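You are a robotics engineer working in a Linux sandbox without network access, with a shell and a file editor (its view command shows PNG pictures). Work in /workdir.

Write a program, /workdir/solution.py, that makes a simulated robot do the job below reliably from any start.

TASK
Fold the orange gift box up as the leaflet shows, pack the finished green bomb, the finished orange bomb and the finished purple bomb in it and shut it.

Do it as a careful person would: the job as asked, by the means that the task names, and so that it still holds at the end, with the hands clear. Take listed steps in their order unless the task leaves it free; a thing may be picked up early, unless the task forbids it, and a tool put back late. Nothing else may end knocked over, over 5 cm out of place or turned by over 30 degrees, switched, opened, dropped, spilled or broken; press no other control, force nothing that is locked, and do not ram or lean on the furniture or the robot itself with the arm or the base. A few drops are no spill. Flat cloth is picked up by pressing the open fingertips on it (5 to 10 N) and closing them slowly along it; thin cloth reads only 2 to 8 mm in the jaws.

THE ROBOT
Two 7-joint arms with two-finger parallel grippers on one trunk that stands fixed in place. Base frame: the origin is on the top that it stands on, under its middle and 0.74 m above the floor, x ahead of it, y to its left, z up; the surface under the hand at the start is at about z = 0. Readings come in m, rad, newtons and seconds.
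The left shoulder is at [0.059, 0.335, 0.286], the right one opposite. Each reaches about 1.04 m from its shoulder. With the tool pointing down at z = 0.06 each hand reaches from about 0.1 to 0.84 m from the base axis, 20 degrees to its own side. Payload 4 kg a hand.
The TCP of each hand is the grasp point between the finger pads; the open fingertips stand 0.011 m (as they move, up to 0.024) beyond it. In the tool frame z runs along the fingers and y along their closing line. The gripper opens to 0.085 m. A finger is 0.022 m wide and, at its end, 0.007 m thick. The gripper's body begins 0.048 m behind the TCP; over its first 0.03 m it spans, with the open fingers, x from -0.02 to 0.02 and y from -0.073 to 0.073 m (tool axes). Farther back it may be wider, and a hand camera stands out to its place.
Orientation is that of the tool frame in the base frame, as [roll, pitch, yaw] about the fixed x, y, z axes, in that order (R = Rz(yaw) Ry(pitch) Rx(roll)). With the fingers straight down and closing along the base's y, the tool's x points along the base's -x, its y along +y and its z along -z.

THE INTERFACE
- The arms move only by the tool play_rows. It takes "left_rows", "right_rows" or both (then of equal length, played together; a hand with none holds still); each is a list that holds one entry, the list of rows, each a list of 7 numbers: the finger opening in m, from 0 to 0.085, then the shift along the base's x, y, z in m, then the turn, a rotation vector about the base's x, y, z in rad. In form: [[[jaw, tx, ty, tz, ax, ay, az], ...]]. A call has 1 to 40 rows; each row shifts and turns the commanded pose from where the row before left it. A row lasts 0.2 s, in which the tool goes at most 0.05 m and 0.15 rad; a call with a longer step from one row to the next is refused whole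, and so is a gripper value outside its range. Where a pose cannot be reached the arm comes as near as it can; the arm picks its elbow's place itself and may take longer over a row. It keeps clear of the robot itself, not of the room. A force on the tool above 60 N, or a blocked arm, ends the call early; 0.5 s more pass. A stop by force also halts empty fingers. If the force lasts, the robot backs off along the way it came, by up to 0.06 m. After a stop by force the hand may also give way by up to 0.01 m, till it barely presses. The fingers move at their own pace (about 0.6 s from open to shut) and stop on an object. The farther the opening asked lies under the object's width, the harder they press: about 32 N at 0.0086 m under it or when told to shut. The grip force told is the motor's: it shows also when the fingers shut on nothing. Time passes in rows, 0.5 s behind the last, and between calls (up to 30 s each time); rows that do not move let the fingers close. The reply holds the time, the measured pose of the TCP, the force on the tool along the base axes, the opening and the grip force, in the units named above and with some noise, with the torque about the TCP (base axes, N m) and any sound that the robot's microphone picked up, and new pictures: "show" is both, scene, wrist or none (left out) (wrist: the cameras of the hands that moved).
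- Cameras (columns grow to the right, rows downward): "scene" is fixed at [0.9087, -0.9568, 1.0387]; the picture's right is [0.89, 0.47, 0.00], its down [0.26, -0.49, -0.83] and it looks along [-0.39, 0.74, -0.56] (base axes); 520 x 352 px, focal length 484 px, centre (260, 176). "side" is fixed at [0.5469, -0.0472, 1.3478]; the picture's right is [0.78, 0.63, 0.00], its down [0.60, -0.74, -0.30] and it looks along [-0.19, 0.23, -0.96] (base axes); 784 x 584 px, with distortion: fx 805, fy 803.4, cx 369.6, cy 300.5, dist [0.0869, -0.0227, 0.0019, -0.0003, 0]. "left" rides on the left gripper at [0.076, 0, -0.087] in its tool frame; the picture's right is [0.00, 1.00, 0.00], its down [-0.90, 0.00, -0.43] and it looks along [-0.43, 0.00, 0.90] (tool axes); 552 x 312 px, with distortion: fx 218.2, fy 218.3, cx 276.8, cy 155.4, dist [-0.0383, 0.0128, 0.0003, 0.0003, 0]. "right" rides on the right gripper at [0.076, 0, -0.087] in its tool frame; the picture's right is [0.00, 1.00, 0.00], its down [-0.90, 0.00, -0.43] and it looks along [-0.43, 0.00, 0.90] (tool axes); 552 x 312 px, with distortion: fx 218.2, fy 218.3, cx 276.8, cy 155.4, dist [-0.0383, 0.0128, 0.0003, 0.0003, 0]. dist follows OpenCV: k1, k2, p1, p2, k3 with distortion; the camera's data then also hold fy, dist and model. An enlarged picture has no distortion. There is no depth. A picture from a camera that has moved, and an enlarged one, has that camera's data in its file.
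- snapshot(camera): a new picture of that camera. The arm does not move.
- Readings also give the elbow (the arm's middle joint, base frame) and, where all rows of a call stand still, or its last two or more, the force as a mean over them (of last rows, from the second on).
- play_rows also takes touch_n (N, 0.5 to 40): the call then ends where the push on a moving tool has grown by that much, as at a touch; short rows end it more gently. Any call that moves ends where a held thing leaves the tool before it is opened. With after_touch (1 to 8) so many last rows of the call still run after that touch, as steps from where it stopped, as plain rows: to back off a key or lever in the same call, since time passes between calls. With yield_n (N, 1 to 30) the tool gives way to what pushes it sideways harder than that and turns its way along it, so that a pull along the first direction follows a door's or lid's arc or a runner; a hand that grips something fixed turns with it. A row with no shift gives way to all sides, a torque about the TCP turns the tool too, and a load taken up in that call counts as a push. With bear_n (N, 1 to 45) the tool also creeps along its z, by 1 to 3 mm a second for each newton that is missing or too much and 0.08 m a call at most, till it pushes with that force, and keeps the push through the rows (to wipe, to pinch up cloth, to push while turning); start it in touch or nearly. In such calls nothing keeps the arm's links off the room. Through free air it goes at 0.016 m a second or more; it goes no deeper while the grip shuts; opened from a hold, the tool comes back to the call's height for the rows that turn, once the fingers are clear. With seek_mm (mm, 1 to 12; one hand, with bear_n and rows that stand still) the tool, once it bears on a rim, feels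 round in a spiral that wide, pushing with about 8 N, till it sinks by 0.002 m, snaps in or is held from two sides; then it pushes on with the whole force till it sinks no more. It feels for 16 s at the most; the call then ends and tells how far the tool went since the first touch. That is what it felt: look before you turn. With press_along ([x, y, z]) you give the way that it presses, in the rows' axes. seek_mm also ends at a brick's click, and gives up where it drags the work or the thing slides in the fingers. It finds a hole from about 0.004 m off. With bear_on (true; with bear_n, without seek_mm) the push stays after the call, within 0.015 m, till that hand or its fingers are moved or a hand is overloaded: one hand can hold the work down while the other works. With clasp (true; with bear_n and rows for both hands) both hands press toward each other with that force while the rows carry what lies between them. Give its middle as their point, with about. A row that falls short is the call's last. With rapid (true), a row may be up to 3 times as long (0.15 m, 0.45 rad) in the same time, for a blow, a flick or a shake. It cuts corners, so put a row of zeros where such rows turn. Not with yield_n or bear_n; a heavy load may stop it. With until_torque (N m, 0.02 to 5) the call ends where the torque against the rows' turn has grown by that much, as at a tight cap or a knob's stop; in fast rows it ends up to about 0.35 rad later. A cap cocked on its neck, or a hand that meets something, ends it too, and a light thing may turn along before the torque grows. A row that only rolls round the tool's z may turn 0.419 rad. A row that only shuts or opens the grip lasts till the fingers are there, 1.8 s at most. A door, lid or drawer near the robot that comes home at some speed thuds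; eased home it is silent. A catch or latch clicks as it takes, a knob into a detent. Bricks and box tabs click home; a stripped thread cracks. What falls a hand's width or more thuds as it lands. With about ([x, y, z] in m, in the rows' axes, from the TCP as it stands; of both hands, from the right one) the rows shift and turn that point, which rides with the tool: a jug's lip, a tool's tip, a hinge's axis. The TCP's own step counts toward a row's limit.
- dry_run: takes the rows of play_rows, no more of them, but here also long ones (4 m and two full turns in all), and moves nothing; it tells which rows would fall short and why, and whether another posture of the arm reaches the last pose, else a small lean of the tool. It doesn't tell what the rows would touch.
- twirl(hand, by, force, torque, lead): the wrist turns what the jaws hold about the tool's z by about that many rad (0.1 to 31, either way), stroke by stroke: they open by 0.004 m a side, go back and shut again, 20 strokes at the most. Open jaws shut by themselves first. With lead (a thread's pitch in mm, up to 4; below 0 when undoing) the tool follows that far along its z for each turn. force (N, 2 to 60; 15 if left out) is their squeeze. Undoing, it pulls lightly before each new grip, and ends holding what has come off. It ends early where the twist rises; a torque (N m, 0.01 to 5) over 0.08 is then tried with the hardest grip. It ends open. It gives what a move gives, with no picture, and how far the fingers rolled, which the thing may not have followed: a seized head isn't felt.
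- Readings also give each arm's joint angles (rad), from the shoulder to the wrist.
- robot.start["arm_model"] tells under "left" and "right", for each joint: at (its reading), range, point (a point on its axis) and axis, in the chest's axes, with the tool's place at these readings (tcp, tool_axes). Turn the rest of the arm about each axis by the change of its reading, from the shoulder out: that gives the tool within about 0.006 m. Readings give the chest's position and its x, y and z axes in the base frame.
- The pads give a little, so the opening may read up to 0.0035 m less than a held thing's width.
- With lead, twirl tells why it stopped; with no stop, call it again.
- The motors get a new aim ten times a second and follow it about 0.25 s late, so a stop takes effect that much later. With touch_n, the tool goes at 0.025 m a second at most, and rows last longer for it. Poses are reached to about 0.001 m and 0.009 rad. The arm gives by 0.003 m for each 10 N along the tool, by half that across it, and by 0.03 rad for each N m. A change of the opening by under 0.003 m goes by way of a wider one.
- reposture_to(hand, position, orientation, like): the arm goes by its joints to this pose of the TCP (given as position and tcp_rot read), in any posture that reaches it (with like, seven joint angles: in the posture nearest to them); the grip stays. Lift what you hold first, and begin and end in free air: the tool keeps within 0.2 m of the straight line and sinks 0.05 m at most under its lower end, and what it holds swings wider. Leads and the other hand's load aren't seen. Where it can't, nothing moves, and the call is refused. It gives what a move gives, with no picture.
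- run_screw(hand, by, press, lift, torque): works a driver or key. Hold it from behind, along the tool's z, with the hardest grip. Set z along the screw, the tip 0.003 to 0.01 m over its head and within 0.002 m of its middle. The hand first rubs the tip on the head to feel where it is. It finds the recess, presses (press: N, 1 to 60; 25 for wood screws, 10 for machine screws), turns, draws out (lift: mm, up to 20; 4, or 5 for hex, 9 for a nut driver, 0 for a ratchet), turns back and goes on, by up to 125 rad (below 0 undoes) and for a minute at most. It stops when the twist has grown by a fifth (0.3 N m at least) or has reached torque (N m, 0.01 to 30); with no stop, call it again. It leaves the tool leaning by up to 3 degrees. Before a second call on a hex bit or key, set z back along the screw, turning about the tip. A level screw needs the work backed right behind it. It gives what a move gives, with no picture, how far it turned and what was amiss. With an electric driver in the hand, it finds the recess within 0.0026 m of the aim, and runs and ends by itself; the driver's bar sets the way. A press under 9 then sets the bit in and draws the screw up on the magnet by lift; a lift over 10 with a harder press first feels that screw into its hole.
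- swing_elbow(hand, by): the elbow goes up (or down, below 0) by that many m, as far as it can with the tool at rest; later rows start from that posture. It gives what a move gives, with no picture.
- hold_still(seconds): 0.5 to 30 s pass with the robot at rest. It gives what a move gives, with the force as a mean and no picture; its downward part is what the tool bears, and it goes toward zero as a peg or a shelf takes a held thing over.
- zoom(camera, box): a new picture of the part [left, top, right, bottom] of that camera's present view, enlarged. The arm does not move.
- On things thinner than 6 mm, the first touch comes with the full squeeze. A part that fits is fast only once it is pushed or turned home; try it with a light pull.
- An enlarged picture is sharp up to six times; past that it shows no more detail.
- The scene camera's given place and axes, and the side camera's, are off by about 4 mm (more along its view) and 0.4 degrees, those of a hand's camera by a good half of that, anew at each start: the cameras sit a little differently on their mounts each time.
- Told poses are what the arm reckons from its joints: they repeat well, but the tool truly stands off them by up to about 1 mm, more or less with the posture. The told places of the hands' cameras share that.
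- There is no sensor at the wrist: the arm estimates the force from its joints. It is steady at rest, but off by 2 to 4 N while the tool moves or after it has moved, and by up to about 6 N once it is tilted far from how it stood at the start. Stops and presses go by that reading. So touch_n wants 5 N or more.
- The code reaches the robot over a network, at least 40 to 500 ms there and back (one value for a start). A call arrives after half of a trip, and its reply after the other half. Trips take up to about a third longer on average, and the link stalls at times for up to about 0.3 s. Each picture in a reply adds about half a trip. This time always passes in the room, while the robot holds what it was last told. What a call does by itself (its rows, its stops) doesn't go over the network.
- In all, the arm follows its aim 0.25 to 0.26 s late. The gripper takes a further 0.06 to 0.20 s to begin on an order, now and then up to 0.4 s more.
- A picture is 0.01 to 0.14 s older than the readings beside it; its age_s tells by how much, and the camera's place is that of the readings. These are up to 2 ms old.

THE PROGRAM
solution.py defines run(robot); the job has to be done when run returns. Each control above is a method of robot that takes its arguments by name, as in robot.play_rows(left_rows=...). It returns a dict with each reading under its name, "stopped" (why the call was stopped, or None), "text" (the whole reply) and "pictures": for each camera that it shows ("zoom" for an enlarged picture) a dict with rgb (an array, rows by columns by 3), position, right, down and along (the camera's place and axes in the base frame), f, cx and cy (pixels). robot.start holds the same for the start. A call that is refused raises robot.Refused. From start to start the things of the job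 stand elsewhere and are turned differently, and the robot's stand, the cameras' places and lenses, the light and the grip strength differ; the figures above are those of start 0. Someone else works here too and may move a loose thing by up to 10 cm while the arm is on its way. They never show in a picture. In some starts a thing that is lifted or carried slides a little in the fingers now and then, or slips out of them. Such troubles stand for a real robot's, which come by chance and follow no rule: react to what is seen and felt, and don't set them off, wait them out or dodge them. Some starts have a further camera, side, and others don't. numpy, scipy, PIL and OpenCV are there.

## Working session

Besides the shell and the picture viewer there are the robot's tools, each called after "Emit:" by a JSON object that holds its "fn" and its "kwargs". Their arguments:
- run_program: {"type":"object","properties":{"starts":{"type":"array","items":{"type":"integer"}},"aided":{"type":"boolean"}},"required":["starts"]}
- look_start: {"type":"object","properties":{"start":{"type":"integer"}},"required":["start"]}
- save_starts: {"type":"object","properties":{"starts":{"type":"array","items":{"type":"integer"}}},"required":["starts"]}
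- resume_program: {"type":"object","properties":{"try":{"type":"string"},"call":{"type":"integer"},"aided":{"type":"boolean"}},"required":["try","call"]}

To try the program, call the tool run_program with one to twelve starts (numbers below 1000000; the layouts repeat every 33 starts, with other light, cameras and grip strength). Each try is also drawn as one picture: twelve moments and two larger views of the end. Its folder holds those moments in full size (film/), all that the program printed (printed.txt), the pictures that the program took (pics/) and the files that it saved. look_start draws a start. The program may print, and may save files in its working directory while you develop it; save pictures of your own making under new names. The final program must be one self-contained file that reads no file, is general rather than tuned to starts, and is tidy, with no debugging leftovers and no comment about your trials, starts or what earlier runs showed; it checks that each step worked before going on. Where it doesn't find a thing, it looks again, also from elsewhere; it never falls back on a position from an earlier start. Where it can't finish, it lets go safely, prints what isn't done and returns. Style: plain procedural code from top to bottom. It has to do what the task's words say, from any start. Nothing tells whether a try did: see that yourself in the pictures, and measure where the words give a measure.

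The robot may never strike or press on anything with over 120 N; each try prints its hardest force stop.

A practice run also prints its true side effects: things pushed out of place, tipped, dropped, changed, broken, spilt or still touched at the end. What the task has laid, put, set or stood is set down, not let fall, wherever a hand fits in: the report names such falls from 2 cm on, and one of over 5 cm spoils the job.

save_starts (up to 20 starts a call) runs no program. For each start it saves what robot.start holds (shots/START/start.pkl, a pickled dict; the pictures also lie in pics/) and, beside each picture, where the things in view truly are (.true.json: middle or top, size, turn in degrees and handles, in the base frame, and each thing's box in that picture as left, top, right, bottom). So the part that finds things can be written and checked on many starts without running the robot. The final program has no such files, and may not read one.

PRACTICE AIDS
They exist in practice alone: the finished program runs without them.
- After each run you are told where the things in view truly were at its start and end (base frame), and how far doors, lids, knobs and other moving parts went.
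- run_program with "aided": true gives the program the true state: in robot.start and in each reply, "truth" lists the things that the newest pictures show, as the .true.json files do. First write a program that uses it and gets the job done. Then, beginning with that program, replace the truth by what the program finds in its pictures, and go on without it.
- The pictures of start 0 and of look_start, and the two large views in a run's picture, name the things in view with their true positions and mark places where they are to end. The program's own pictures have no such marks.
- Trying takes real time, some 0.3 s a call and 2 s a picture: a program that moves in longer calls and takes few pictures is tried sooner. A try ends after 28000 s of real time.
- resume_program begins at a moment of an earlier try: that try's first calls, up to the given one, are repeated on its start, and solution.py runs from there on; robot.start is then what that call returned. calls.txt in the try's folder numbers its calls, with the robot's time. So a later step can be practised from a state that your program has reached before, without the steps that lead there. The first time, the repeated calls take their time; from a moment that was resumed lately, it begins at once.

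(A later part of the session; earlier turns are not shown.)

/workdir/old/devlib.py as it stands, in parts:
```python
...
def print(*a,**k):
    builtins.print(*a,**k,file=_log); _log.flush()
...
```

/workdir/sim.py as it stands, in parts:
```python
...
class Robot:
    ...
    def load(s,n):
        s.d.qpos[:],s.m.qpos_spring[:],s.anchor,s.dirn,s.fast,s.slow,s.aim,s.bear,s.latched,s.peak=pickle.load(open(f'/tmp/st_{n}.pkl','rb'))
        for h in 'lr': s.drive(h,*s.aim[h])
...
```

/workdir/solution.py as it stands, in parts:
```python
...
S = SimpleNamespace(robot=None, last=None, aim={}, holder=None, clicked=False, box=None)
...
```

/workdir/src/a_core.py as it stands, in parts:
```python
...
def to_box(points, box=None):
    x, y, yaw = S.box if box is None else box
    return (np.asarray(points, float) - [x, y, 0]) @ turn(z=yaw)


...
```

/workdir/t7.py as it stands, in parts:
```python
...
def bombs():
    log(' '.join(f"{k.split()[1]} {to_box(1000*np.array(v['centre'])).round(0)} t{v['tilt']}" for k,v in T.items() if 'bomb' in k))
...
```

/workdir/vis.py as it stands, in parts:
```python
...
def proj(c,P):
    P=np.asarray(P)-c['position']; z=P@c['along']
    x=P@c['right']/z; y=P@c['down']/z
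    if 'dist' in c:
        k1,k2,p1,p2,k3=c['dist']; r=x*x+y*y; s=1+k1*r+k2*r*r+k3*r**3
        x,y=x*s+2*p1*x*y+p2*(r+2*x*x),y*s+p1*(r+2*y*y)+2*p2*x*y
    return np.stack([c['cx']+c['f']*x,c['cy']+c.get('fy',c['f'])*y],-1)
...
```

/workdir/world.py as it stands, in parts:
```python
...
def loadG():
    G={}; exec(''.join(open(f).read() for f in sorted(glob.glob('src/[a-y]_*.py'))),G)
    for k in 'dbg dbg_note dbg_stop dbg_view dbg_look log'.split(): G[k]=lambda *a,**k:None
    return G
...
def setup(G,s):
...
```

```bash
cd /workdir; cat > col.py <<'E'
from world import *; from vis import load,proj; import cv2
G=loadG(); globals().update({k:v for k,v in G.items() if not k.startswith('__')})
def samp(c,P):
    uv=proj(c,np.asarray(P)/1000); H,W=c['rgb'].shape[:2]; z=(np.asarray(P)/1000-c['position'])@c['along']
    ok=(z>0)&(uv[:,0]>2)&(uv[:,0]<W-2)&(uv[:,1]>2)&(uv[:,1]<178); return cv2.GaussianBlur(c['rgb'],(0,0),.8)[uv[ok,1].astype(int),uv[ok,0].astype(int)].astype(float)
def st(v,w=None):
    if not len(v): return '-'
    b=v[:,2]/v[:,0]/(w[2]/w[0]); g=v[:,1]/v[:,0]/(w[1]/w[0]); p=lambda a:'/'.join('%.0f'%(100*x) for x in np.percentile(a,[5,50,95]))
    return f'R{p(v[:,0]/w[0])} g{p(g)} b{p(b)}'
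for n in(7,18,25,28,30,23):
    setup(G,n); P=np.stack([MAP_X,MAP_Y,0*MAP_X],-1); B=to_box(P)
    for f in sorted(glob.glob(f'runs/048_start{n}/pics/00[78]_*t.png')):
        c=load(f); free=(S.table>20)&(np.min([d for d,h in S.things],0)>60)&(np.hypot(B[...,0],B[...,1]-50)>290)&(MAP_X>150)&(MAP_X<480)
        t=samp(c,P[free]); w=np.median(t,0)
        print(n,f[-9:-4],w,'T',st(t,w),'C',st(samp(c,P[(abs(B[...,0])<90)&(B[...,1]>-100)&(B[...,1]<200)]),w),'F',st(samp(c,P[(S.table<-25)&(S.table>-200)&(MAP_X>150)]),w),*[k[0]+str((100*np.median(v,0)/w).astype(int)) for k,p in S.bombs.items() for v in [samp(c,p+np.random.randn(40,3)*8)] if len(v)])
E
python3 col.py
```

```text
7 _left [176. 149. 123.] T R91/100/107 g97/101/103 b95/102/106 C R130/138/142 g57/59/60 b26/29/32 F R52/68/83 g65/75/80 b38/56/66
7 right [163. 131. 106.] T R90/100/106 g97/101/104 b92/101/107 C R129/136/140 g58/60/61 b27/30/32 F R33/61/80 g59/72/79 b23/48/64
18 _left [150. 121.  98.] T R89/100/107 g97/101/106 b95/100/111 C R121/136/141 g58/60/62 b27/30/33 F R27/44/51 g54/66/71 b17/34/42 g[49 78 45] o[112  61  20] p[43 28 62]
18 right [147. 121.  99.] T R92/100/107 g97/100/104 b94/99/109 C R124/141/146 g57/59/61 b27/29/32 F R52/73/80 g75/81/84 b53/64/72 g[ 75 105  79] o[117  86  63] p[51 33 75]
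25 _left [162. 145. 121.] T R85/100/113 g97/100/101 b95/100/103 C R144/149/152 g58/59/60 b27/29/31 F R52/73/90 g62/74/87 b32/53/78 g[53 83 50] o[133  78  40] p[72 54 96]
25 right [151. 133. 112.] T R87/100/118 g98/100/101 b97/100/103 C R148/155/157 g58/59/60 b27/29/31 F R58/75/97 g64/70/79 b36/50/67 g[ 98 103  86] o[131  90  66] p[98 84 97]
28 _left [145. 123. 103.] T R72/100/106 g98/100/103 b97/102/106 C R130/137/141 g55/57/58 b25/27/30 F R40/62/79 g61/72/87 b30/49/76 g[52 79 46] o[123  72  43] p[68 47 89]
28 right [166. 148. 128.] T R80/100/105 g98/99/101 b98/100/103 C R130/136/139 g55/56/58 b25/28/30 F R48/64/81 g63/70/81 b35/49/66 g[44 66 34] o[116  58  22] p[60 37 74]
30 _left [160. 136. 119.] T R90/100/111 g96/99/103 b93/98/107 C R126/139/144 g58/60/61 b28/30/33 F R29/47/57 g53/64/75 b17/34/55 g[56 81 50] o[108  62  22] p[51 33 72]
30 right [153. 136. 119.] T R87/100/107 g97/100/104 b94/100/109 C R125/138/142 g57/60/61 b28/30/33 F R42/61/69 g70/76/80 b45/58/65 g[58 83 55] o[114  87  71] p[54 38 76]
23 _left [151. 125. 100.] T R91/100/103 g95/100/107 b90/100/116 C R118/127/131 g58/60/62 b28/31/34 F R32/70/90 g64/79/89 b30/58/81 p[60 41 87]
23 right [140. 118.  98.] T R95/100/102 g96/100/106 b91/100/113 C R119/126/129 g59/60/61 b28/30/33 F R34/66/84 g61/72/88 b22/47/79 p[50 33 72]
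```

```bash
cd /workdir; ls; wc -l src/*.py
```

```text
__pycache__
col.py
e7.py
e8.py
e9.py
feas.py
last.sh
lay.py
loc.py
log.txt
maps.py
mk.sh
mont.py
old
pics
plan0.py
rec.py
runs
shots
show_true.py
sim.py
solution.py
src
start0
t1.py
t2.py
t3.py
t4.py
t5.py
t6.py
t7.py
t8.py
t9.py
tab.py
tables.json
true_poses.json
v
vis.py
world.py
  231 src/a_core.py
   64 src/b_model.py
   21 src/c_see.py
  203 src/d_fold.py
   82 src/d_place.py
   41 src/dev.py
   43 src/f_shut.py
  685 total
```

```bash
cd /workdir; cat src/a_core.py src/b_model.py src/c_see.py
```

```text
import re
from types import SimpleNamespace

import cv2
import numpy as np
from scipy import ndimage, optimize
from scipy.spatial.transform import Rotation

HANDS = ('left', 'right')
SHOULDER = {'left': np.array([60., 330., 286.]), 'right': np.array([60., -330., 286.])}
UPPER_ARM, FOREARM, WRIST_BACK = 421., 314., 309.5

# The robot, its latest readings, the hands' commanded poses and what is known of the scene.
S = SimpleNamespace(robot=None, last=None, aim={}, holder=None, clicked=False, rehearsal=None,
                    box=None, angles={}, mounts={}, bombs={}, table=None, things=[], robot_parts=[])


class Failed(Exception):
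    """A step could not be done."""


# ---------------------------------------------------------------- geometry (mm and degrees)

def sin(a):
    return np.sin(np.radians(a))


def cos(a):
    return np.cos(np.radians(a))


def angle_of(x, y):
    return np.degrees(np.arctan2(y, x))


def wrap(a):
    return (a + 180) % 360 - 180


def turn(x=0., y=0., z=0.):
    return Rotation.from_rotvec([x, y, z], degrees=True).as_matrix()


def pointing_down(yaw):
    return np.array([[cos(yaw), sin(yaw), 0], [sin(yaw), -cos(yaw), 0], [0, 0, -1.]])


def to_world(points, box=None):
    x, y, yaw = S.box if box is None else box
    return np.asarray(points, float) @ turn(z=yaw).T + [x, y, 0]


def to_box(points, box=None):
    x, y, yaw = S.box if box is None else box
    return (np.asarray(points, float) - [x, y, 0]) @ turn(z=yaw)


def tip_length(gap):
    """How far the fingertips stand beyond the TCP."""
    return 24 - np.sqrt(57 ** 2 - 5 ** 2) + np.sqrt(57 ** 2 - (gap / 2 - 5) ** 2)


def world_pose(point, axes, gap=0., x=0., y=0.):
    """The pose (TCP, axes, opening) that puts the point (x, y) of the fingertips' plane at `point`."""
    return np.asarray(point, float) - axes @ [x, y, tip_length(gap)], axes, gap


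def at(side, X, Y, Z, yaw=-90, lean=0, fwd=0, gap=0, x=0, y=0):
    """A pose in the box's frame, mirrored for side -1; the hand leans outward by `lean` and to the front by `fwd`."""
    axes = turn(z=S.box[2]) @ turn(y=side * lean) @ turn(x=fwd) @ pointing_down(yaw if side > 0 else 180 - yaw)
    return world_pose(to_world([side * X, Y, Z]), axes, gap, x, side * y)


def ready(side):
    """Where a hand waits beside the box and has it in view."""
    return at(side, 200, -50, 220, yaw=-20, lean=20)


def backed(pose, distance):
    """The pose drawn back along the fingers."""
    return pose[0] - distance * pose[1][:, 2], pose[1], pose[2]


def shifted(pose, dx=0., dy=0., dz=0., gap=None):
    return pose[0] + [dx, dy, dz], pose[1], pose[2] if gap is None else gap


# ---------------------------------------------------------------- motion

def measured(hand):
    axes = Rotation.from_euler('xyz', S.last[hand + '_tcp_rot']).as_matrix()
    return 1000 * np.array(S.last[hand + '_position']), axes, 1000 * S.last[hand + '_finger_gap']


def tip(hand):
    """Where the fingertips' middle is, in the box's frame."""
    place, axes, gap = measured(hand)
    return to_box(place + axes[:, 2] * tip_length(gap))


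def force(hand):
    return np.array(S.last[hand + '_contact_force']) @ turn(z=S.box[2])


def sync(hand):
    place, axes, gap = measured(hand)
    S.aim[hand] = place, axes, S.aim[hand][2] if hand in S.aim else min(max(gap, 0), 85)


def split(hand, pose):
    """A pose's tilt (a rotation vector) and yaw, the yaw unwound as the wrist has to hold it."""
    place, axes, _ = pose
    yaw = angle_of(axes[0, 0] - axes[1, 1], axes[1, 0] + axes[0, 1])
    reach = place - WRIST_BACK * axes[:, 2] - SHOULDER[hand]
    outward = angle_of(reach[0], reach[1])
    tilt = Rotation.from_matrix(axes @ pointing_down(yaw).T).as_rotvec(degrees=True)
    return tilt, outward + wrap(yaw - outward)


def rows_for(keys, step):
    """Rows that take the hands through keys: dicts of hand -> pose, with 'rows' for a least number of rows."""
    hands = [hand for hand in HANDS if any(hand in key for key in keys)]
    rows, owners = {hand: [] for hand in hands}, []
    now = {hand: S.aim[hand] for hand in hands}
    for index, key in enumerate(keys):
        count, ends = key.get('rows', 1), {}
        for hand in hands:
            a, b = now[hand], key.get(hand, now[hand])
            (tilt_a, yaw_a), (tilt_b, yaw_b) = split(hand, a), split(hand, b)
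            ends[hand] = a, b, tilt_a, tilt_b, yaw_a, yaw_b
            swing = np.linalg.norm(tilt_b - tilt_a) + abs(yaw_b - yaw_a)
            count = max(count, int(np.ceil(max(np.linalg.norm(b[0] - a[0]) / key.get('step', step), swing / 8) - 1e-6)))
        for hand in hands:
            a, b, tilt_a, tilt_b, yaw_a, yaw_b = ends[hand]
            before = a[1]
            for t in np.arange(1, count + 1) / count:
                axes = turn(*(tilt_a + t * (tilt_b - tilt_a))) @ pointing_down(yaw_a + t * (yaw_b - yaw_a))
                gap = np.clip(a[2] + t * (b[2] - a[2]), 0, 85)
                spin = Rotation.from_matrix(axes @ before.T).as_rotvec()
                rows[hand].append([float(v) for v in (gap / 1000, *(b[0] - a[0]) / count / 1000, *spin)])
                before = axes
            now[hand] = b
        owners += [index] * count
    return rows, now, owners


def play(keys, step=40, carrying=False, **options):
    """Move through the keys. Returns whether a touch (or the loss of what is carried) ended the move; fails on other stops."""
    if S.rehearsal is not None:
        S.rehearsal += keys
        return False
    rows, ends, owners = rows_for(keys, step)
    for first in range(0, len(owners), 40):
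        S.last = S.robot.play_rows(**{hand + '_rows': [rows[hand][first:first + 40]] for hand in rows}, **options)
        dbg_note(S.last)
        S.clicked |= 'click' in S.last['text']
        why = S.last['stopped'] or ('a pose is out of reach' if 'short by' in S.last['text'] else None)
        if not why:
            continue
        dbg_stop(why)
        for hand in rows:
            sync(hand)
        if 'held thing' in why and not carrying:
            row = re.search(r'row (\d+)', why)
            done = owners[min(first + (int(row.group(1)) - 1 if row else 0), len(owners) - 1)]
            goals = {hand: pose for key in keys[:done + 1] for hand, pose in key.items() if hand in HANDS}
            return play([{**keys[done], **goals}] + keys[done + 1:], step, **options)
        if 'held thing' in why or 'changed by' in why:
            return True
        raise Failed(why)
    S.aim.update(ends)
    return False


def move(hand, poses, **options):
    """Move one hand through poses; a pair (pose, n) takes n rows at least."""
    return play([{hand: p[0], 'rows': p[1]} if len(p) == 2 else {hand: p} for p in poses], **options)


def wait(seconds):
    if S.rehearsal is None:
        S.last = S.robot.hold_still(seconds=seconds)
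        dbg_note(S.last)


def touch(hand, pose, newtons=6):
    """Creep toward the pose until something is felt; tells whether it was."""
    return move(hand, [pose], step=2, touch_n=newtons)


def hold_down(hand, pose, way, newtons=35):
    """Come by way of some poses, press the card onto the table and keep pressing while the other hand works."""
    move(hand, way + [backed(pose, 16)])
    if S.rehearsal is not None:
        S.rehearsal += [{'pressed': pose[0] + pose[1] @ [0, y * pose[2] / 2, 24]} for y in (1, -1)]
        return
    if not touch(hand, backed(pose, -12)):
        raise Failed('the card was not felt under the hand')
    still = [[S.aim[hand][2] / 1000] + [0.] * 6] * 6
    S.last = S.robot.play_rows(**{hand + '_rows': [still]}, bear_n=newtons, bear_on=True, press_along=[0, 0, -1])
    sync(hand)
    S.holder = hand, way
    dbg('hold', hand)


def let_go():
    """Take the pressing hand off the card and back the way it came."""
    if S.holder:
        (hand, way), S.holder = S.holder, None
        move(hand, [(shifted(S.aim[hand], dz=20), 3)])
        sync(hand)
        move(hand, way[::-1] + [ready(1 if hand == arm(1) else -1)])


def begin(robot):
    S.robot, S.last, S.aim = robot, robot.start, {}
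    for hand in HANDS:
        sync(hand)


def arm(side):
    """The hand on that side of the box."""
    return HANDS[0 if side * sin(S.box[2]) > 0 else 1]


def go_home():
    """Bring each hand in front of its shoulder, with the elbow up and the wrist in the middle of its range."""
    for hand in sorted(HANDS, key=lambda hand: abs(measured(hand)[0][1] - SHOULDER[hand][1])):
        S.last = S.robot.reposture_to(hand=hand, position=[0.38, SHOULDER[hand][1] / 1000, 0.32], orientation=[np.pi, 0., 0.],
                                      like=[0., 0.1, 0., 1.65, 0., 1.4, 0.])
        sync(hand)


# ---------------------------------------------------------------- the box's shape

HALF_CARD = 1.25


def make_panels():
    """The blank's panels: name -> (parent, a point on the crease, the crease's axis, outline), as the blank lies flat."""
    def both(points):
        return points + [(-x, y) for x, y in points[::-1]]

    panels = {
        'floor': (None, None, None, both([(107, -51), (107, 51)])),
        'front': ('floor', (0, -51), (-1, 0), both([(104, -119), (104, -51)])),
        'back': ('floor', (0, 51), (1, 0), both([(104, 51), (104, 119.2)])),
        'lid': ('back', (0, 119.2), (1, 0), both([(98.5, 119.2), (98.5, 218.1)])),
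        'tuck': ('lid', (0, 218.1), (1, 0), both([(94, 218.1), (94, 260), (87.5, 275.5), (72, 282)]))}
    ear = [(104, 54), (151.5, 54), (151.5, 102), (130, 117), (104, 117)]
    wing = [(96.3, 123), (104, 123), (128, 129), (148, 146), (158, 165), (158, 193), (99, 214), (96.3, 214)]
    for side in (1, -1):
        for name, parent, crease, outline in (
                (('ear', side, 1), 'back', 104, ear),
                (('ear', side, -1), 'front', 104, [(x, -y) for x, y in ear]),
                (('wing', side), 'lid', 96.3, wing),
                (('outer', side), 'floor', 107, [(107, -52.5), (175.5, -52.5), (175.5, 52.5), (107, 52.5)]),
                (('top', side), ('outer', side), 175.5, [(175.5, -49), (181.4, -49), (181.4, 49), (175.5, 49)]),
                (('inner', side), ('top', side), 181.4, [(181.4, -49), (248.5, -46), (248.5, 46), (181.4, 49)])):
            panels[name] = parent, (side * crease, 0), (0, -side), [(side * x, y) for x, y in outline]
    return panels


PANELS = make_panels()


def folded(angles):
    """Each panel's outline in the box's frame and its normal, with the creases at these angles."""
    placed, shapes = {None: (np.eye(3), np.array([0, 0, HALF_CARD]))}, {}
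    for name, (parent, point, axis, outline) in PANELS.items():
        axes, shift = placed[parent]
        if angles.get(name):
            bend, point = turn(*np.multiply(axis, angles[name])), np.array([*point, 0.])
            axes, shift = axes @ bend, shift + axes @ (point - bend @ point)
        placed[name] = axes, shift
        shapes[name] = np.array(outline) @ axes[:, :2].T + shift, axes[:, 2]
    return shapes


def along_outline(outline, spacing):
    """Points along a closed outline, and the direction of the edge at each."""
    points, directions = [], []
    for a, b in zip(outline, np.roll(outline, -1, 0)):
        length = np.linalg.norm(b - a)
        count = max(round(length / spacing), 1)
        points.append(a + (np.arange(count)[:, None] + 0.5) / count * (b - a))
        directions.append(np.tile((b - a) / length, (count, 1)))
    return np.concatenate(points), np.concatenate(directions)


def placed_at(points, boxes):
    """Points of the box's frame in the base frame, for many poses of the box at once."""
    c, s = cos(boxes[:, 2:]), sin(boxes[:, 2:])
    X, Y = points[:, 0], points[:, 1]
    return boxes[:, :1] + c * X - s * Y, boxes[:, 1:2] + s * X + c * Y


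# ---------------------------------------------------------------- maps of the table

CELL = 4.
MAP_X, MAP_Y = np.meshgrid(np.arange(-300, 800, CELL), np.arange(-850, 850, CELL), indexing='ij')


def on_map(values, x, y):
    i = np.clip(np.rint((x - MAP_X[0, 0]) / CELL).astype(int), 0, MAP_X.shape[0] - 1)
    j = np.clip(np.rint((y - MAP_Y[0, 0]) / CELL).astype(int), 0, MAP_X.shape[1] - 1)
    return values[i, j]


def distance_from(region):
    """Each cell's distance from a region, below zero inside it."""
    return CELL * (ndimage.distance_transform_edt(~region) - ndimage.distance_transform_edt(region))


def disc(x, y, radius):
    return np.hypot(MAP_X - x, MAP_Y - y) - radius
```

```bash
cd /workdir; cat src/d_fold.py src/f_shut.py
```

```text
# ---------------------------------------------------------------- folding
# In these steps `side` is the side of the box that the working hand comes from; the other hand holds the box.

def lift_edge(hand, edge, length, squeeze):
    """Crease a flat flap by pressing a fingertip against its end and raising it, first a little and then far.

    edge(r, z) is the pose with the finger's side r from the crease and z over the table."""
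    move(hand, [edge(length + 8, 100), edge(length + 8, 30), edge(length + 8, 10)])
    level = np.clip(tip(hand)[2], -2.5, 2) if touch(hand, edge(length + 8, -6)) else 0
    dbg('touched', hand)
    r, path = length - squeeze, []
    for top, rest in ((14, 4), (46, 16)):
        arc = [edge(r * cos(a), level + r * sin(a)) for a in range(2, top + 1, 2)]
        path += [(edge(length + 6, level - 1.5), 2), (edge(r, level - 1.5), 5), (edge(r, level + 1), 2)] + arc + [(arc[-1], 8)]
        path += arc[-2:rest // 2 - 2:-1] + [(edge(length + 8, level + r * sin(rest)), 6), edge(length + 8, level + 3)]
    move(hand, path)
    dbg('lifted', hand)


def front_edge(side, r, z):
    return at(side, 40, -51 - r, z, fwd=1.5, x=-11)


def hold_back_wall(side):
    hand, pose = arm(-side), at(-side, -30, 100, 0, yaw=0, lean=30)
    hold_down(hand, pose, [shifted(pose, dz=100)])


def crease_front_wall(side, squeeze):
    lift_edge(arm(side), lambda r, z: front_edge(side, r, z), 68, squeeze)
    move(arm(side), [front_edge(side, 76, 100), ready(side)])


def crease_back_wall(side):
    """Curl the floor up by the front wall while the back wall is held down."""
    def curl(floor):
        wall, overlap = 18 + 1.25 * floor, np.interp(floor, [0, 20], [16, 22])
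        return front_edge(side, 102 * cos(floor) - 102 + 66 * cos(wall), max(102 * sin(floor) + 68 * sin(wall) - overlap, 4))

    path = [curl(a) for a in range(0, 58, 3)]
    move(arm(side), [front_edge(side, 80, 100), front_edge(side, 80, 20), front_edge(side, 76, 4)] + path + [(path[-1], 5)]
         + path[:6:-2] + [front_edge(side, 75, 100), ready(side)])


def hold_side_flap(side):
    hand, pose = arm(-side), at(-side, 175, 0, 0, yaw=0, lean=25, gap=72)
    hold_down(hand, pose, [shifted(pose, dz=130)], 42)


def behind_wall(side, X, Y, Z, back=0):
    return at(side, X, Y, Z, 180, 10, -back, y=-7)


def stand_back_wall(side):
    """Swing the back wall and the lid up by the root of the lid's wing."""
    def push(a):
        if a <= 80:
            return behind_wall(side, 110, 51 + 164 * cos(a), 160 * sin(a) - 24)
        return behind_wall(side, 110, 52 + 136 * cos(a), 2 + 136 * sin(a))

    move(arm(side), [behind_wall(side, 130, 222, 170), behind_wall(side, 110, 226, 130), behind_wall(side, 110, 226, 16)]
         + [push(a) for a in range(14, 123, 4)] + [push(a) for a in range(114, 49, -8)] + [behind_wall(side, 112, 222, 110)])
    dbg('stood', arm(side))


def fold_back_wall(side, top):
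    """Fold the back wall far over, so that it springs back to upright."""
    def push(a):
        return behind_wall(side, 50, 52 + 52 * cos(a), 2 + 52 * sin(a), np.interp(a, [110, 150], [20, 10]))

    hand = arm(side)
    under = [behind_wall(side, 60, 215, 30), behind_wall(side, 50, 150, 35, 5), behind_wall(side, 50, 100, 45, 15)]
    move(hand, [behind_wall(side, 112, 222, 110), behind_wall(side, 112, 222, 30), under[0]]
         + [(pose, 5) for pose in under[1:] + [push(90)]] + [push(a) for a in [*range(95, 131, 5), *np.linspace(132, top, 10)]])
    wait(22)
    dbg('held', hand)
    move(hand, [push(a) for a in np.arange(top - 3, 89, -6)] + under[:0:-1]
         + [behind_wall(side, 60, 170, 130), behind_wall(side, 220, 170, 170), ready(side)])


def fold_front_wall(side, top):
    def push(a):
        along, height = (52 * cos(a), 2 + 52 * sin(a)) if a > 90 else (65 * cos(a), max(68 * sin(a) - 16, 4))
        return at(side, 30, -52 - along, height, fwd=np.interp(a, [90, 150], [0, 12]), x=-11)

    hand = arm(side)
    move(hand, [at(side, 60, -132, 130, x=-11), at(side, 30, -132, 40, x=-11), at(side, 30, -132, 4, x=-11)]
         + [push(a) for a in [*range(12, 139, 6), *np.linspace(140, top, 7)]])
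    wait(22)
    dbg('held', hand)
    move(hand, [push(a) for a in np.arange(top, 60, -12)] + [at(side, 40, -100, 130), ready(side)])


def hold_floor(side, X=20, gap=66, lean=0):
    """Reach into the box from the front with the other hand and press its floor down, X off the middle."""
    pose = at(-side, X, 3, 0, lean=lean, fwd=16, gap=gap)
    hold_down(arm(-side), pose, [at(-side, X + 20, -80, 170, fwd=16, gap=gap), backed(pose, 100)], 42)


def low_beside(side, X, Y, Z, fwd):
    """The hand lying outward, low enough for the fingers to reach under the lid's wing."""
    return at(side, X, Y, Z, lean=50, fwd=fwd)


def fold_ear(side, end, top):
    """Sweep the ear of the back (end 1) or front (end -1) wall into the box and press it over."""
    def pose(X, Y, fwd):
        return low_beside(side, X, end * Y, 15, fwd if end > 0 else 0)

    def push(a):
        along, off = np.interp(a, [-30, 0, 30, 80, 150], [45, 40, 38, 31, 36]), 11 * abs(cos(a)) + 4.5 * abs(sin(a)) + 1.25
        return pose(104 + along * cos(a) + off * sin(a), 51 - along * sin(a) + off * cos(a), np.interp(a, [0, 60], [32, 24]))

    hand = arm(side)
    move(hand, [pose(175, 20, 22), pose(172, 90, 32), pose(150, 106, 32)] + [push(a) for a in np.linspace(-45, top, 15)])
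    wait(6)
    dbg('ear', hand)
    move(hand, [push(a) for a in np.arange(top - 15, 60, -20)] + [pose(175, 20, 22)])


def fold_ears(side, tops):
    """Fold the ears of one side; tops maps an ear's end to the angle that it is pressed over to."""
    hand, beside = arm(side), low_beside(side, 185, -10, 110, 10)
    move(hand, [beside])
    for end, top in tops.items():
        fold_ear(side, end, top)
    move(hand, [beside, ready(side)])


def square_walls(side):
    """Push the front and back walls upright, which lowers the ears' top edges."""
    def pose(X, Y, Z):
        return low_beside(side, X, Y, Z, 12)

    move(arm(side), [pose(170, -70, 110), pose(135, -95, 50), pose(92, -85, 50), (pose(92, -60, 50), 6), (pose(92, -60, 50), 10),
                     (pose(92, -85, 50), 5), pose(150, -85, 60), pose(190, 0, 125), pose(190, 110, 125), pose(140, 110, 125),
                     (pose(140, 53, 125), 12), (pose(140, 53, 125), 10), (pose(140, 85, 125), 8), pose(195, 85, 125),
                     pose(200, 0, 140), ready(side)])


def crease_side(side, squeeze):
    def edge(r, z):
        return at(side, 107 + r, -22, z, 180, lean=-1.5, x=11)

    lift_edge(arm(side), edge, 141.5, squeeze)
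    move(arm(side), [edge(155, 130), ready(side)])


def roll_side(side):
    """Stand a creased side flap up and roll its inner wall over the ears until the tab sits in its slot."""
    def rolling(roll):
        """The inner finger bears on the inner wall; from 90 degrees on the outer one backs the outer wall."""
        d = np.interp(roll, [0, 90, 150, 180], [42, 44, 44, 35])
        X = 107 - 5.9 * sin(roll / 2) - d * sin(roll) + 1.25 * cos(roll)
        Z = 69.75 + 5.9 * cos(roll / 2) + d * cos(roll) + 1.25 * sin(roll)
        lean = np.interp(roll, [0, 30, 80, 145, 175], [0, 0, 28, 8, 0])
        corner = np.interp(roll + lean, [0, 45, 70, 90, 110], [13, 11, 7, 4, 0])
        gap = np.interp(roll, [0, 40, 80], [0, 70, 76]) if roll <= 80 else (108.5 + np.interp(roll, [80, 120], [10, 0]) - X) / cos(lean)
        return at(side, X, -10, Z, lean=lean, gap=gap, y=gap / 2 + corner)

    hand = arm(side)
    move(hand, [at(side, 270, -10, 130), at(side, 270, -10, 10)]
         + [at(side, 107 + 137 * cos(a), -10, max(137 * sin(a) - 22, 6), y=13) for a in range(8, 89, 4)])
    dbg('edge', hand)
    for rolls in (range(10, 81, 10), range(90, 121, 10), range(130, 151, 5), range(155, 166, 5), range(170, 181, 5)):
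        move(hand, [rolling(a) for a in rolls])
    dbg('rolled', hand)
    move(hand, [(at(side, 104, -10, 35, gap=5), 5)])
    move(hand, [(at(side, 104, -10, 26, gap=5), 5), (at(side, 104, -10, 17, gap=5), 5)])
    dbg('down', hand)
    move(hand, [(at(side, 104, -10, 26, gap=26), 3), at(side, 104, -10, 110, gap=26), at(side, 150, -50, 160, gap=26), ready(side)])


def fold_wing(side, top):
    """Sweep a wing of the lid forward and press it over, so that it stays turned inward."""
    def pose(X, Y):
        return at(side, X, Y, 112, lean=52, fwd=10)

    def push(a):
        along, off = 47, 11 * abs(cos(a)) + 4.5 * abs(sin(a)) + 1.25
        return pose(96.3 + along * cos(a) + off * sin(a), 51 - along * sin(a) + off * cos(a))

    hand = arm(side)
    move(hand, [pose(200, 0), pose(195, 95), pose(150, 95)] + [push(a) for a in np.linspace(-20, top, 16)])
    wait(5)
    move(hand, [push(a) for a in np.arange(top - 13, 70, -13)] + [pose(200, -10), ready(side)])


def crease_tuck(side, back=58, forward=35):
    """Pinch the tuck and bend it forward while the lid goes back."""
    def grip(share, gap=0., s=14):
        lid, a = -back * share, forward * share
        axes = turn(z=S.box[2]) @ turn(x=a) @ turn(y=side * 15) @ pointing_down(0 if side > 0 else 180)
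        return world_pose(to_world([side * 42, 51 - 98.9 * sin(lid) - s * sin(a), 69.45 + 98.9 * cos(lid) + s * cos(a)]), axes, gap)

    hand, aside = arm(side), at(side, 200, -10, 270, yaw=0, lean=15)
    move(hand, [aside, grip(0, 50, 85), grip(0, 50), (grip(0), 5)])
    move(hand, [grip(share) for share in np.linspace(0.05, 1, 20)])
    wait(12)
    dbg('bent', hand)
    move(hand, [grip(share) for share in np.linspace(0.95, 0.5, 8)] + [(grip(0.5, 50), 4), grip(0.5, 50, 85), aside, ready(side)])


# ---------------------------------------------------------------- shutting

def tuck_in(side, lid0, tuck0):
    """Lay the lid down by its tuck, bent in so far that it passes inside the front wall; the other hand backs the box."""
    def on_tuck(a):
        """The fingertip on the tuck's end and then on its outer face, while the tuck points a degrees from upright."""
        tuck = np.interp(a, [lid0 + tuck0, 60, 90, 140], [tuck0, 75, 93, 121])
        lid, fwd = a - tuck, np.interp(a, [40, 110, 160, 180], [-28, 0, 8, 3])
        s, x = (63, 10) if a - fwd < 90 else (42, -11)
        Y = 53 - 98.9 * sin(lid) - s * sin(a) + 1.25 * cos(a)
        Z = 69.45 + 98.9 * cos(lid) + s * cos(a) + 1.25 * sin(a)
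        return at(side, -50, Y, max(Z, 70.5), lean=5, fwd=fwd, x=x)

    pusher, stopper, first = arm(side), arm(-side), lid0 + tuck0
    play([{pusher: at(side, 200, -40, 260), stopper: at(-side, 200, -20, 90, lean=58)},
          {pusher: at(side, -50, 0, 270, lean=5), stopper: backstop(side, 160, 66)}])
    move(pusher, [shifted(on_tuck(first - 12), dz=40)] + [(on_tuck(first - a), 2) for a in (12, 8, 4, 0)]
         + [on_tuck(a) for a in np.arange(first + 3, 100, 3)])
    dbg('upright', pusher)
    stop = backstop(side, 66, 53)
    play([{pusher: on_tuck(100), stopper: backstop(side, 66, 66)}, {stopper: stop, 'rows': 5}]
         + [{pusher: on_tuck(a)} for a in range(102, 188, 2)] + [{'rows': 40}]
         + [{pusher: shifted(on_tuck(186), *(turn(z=S.box[2]) @ [0, -25, 1.5])), 'rows': 16}])
    dbg('tucked', pusher)
    move(pusher, [at(side, -45, -80, 150, lean=8), ready(side)])


def backstop(side, X, Y):
    return at(-side, X, Y, 44, lean=62, fwd=-11, x=11)


def press_lid(side):
    hand = arm(side)
    move(hand, [at(side, 0, -15, 170, lean=8)]
         + [at(side, 0, 51 - 84 * sin(a) + 1.25 * cos(a), 70.7 + 84 * cos(a), lean=8, x=11 * np.clip((90 - a) / 15, 0, 1)) for a in range(44, 95, 3)])
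    wait(15)
    move(hand, [(at(side, 0, -33, 95, lean=8), 12), at(side, 0, -33, 150, lean=8), ready(side)])


def leave_backstop(side):
    move(arm(-side), [backstop(side, 66, 70), backstop(side, 160, 70), at(-side, 200, -20, 110, lean=58), ready(-side)])
```

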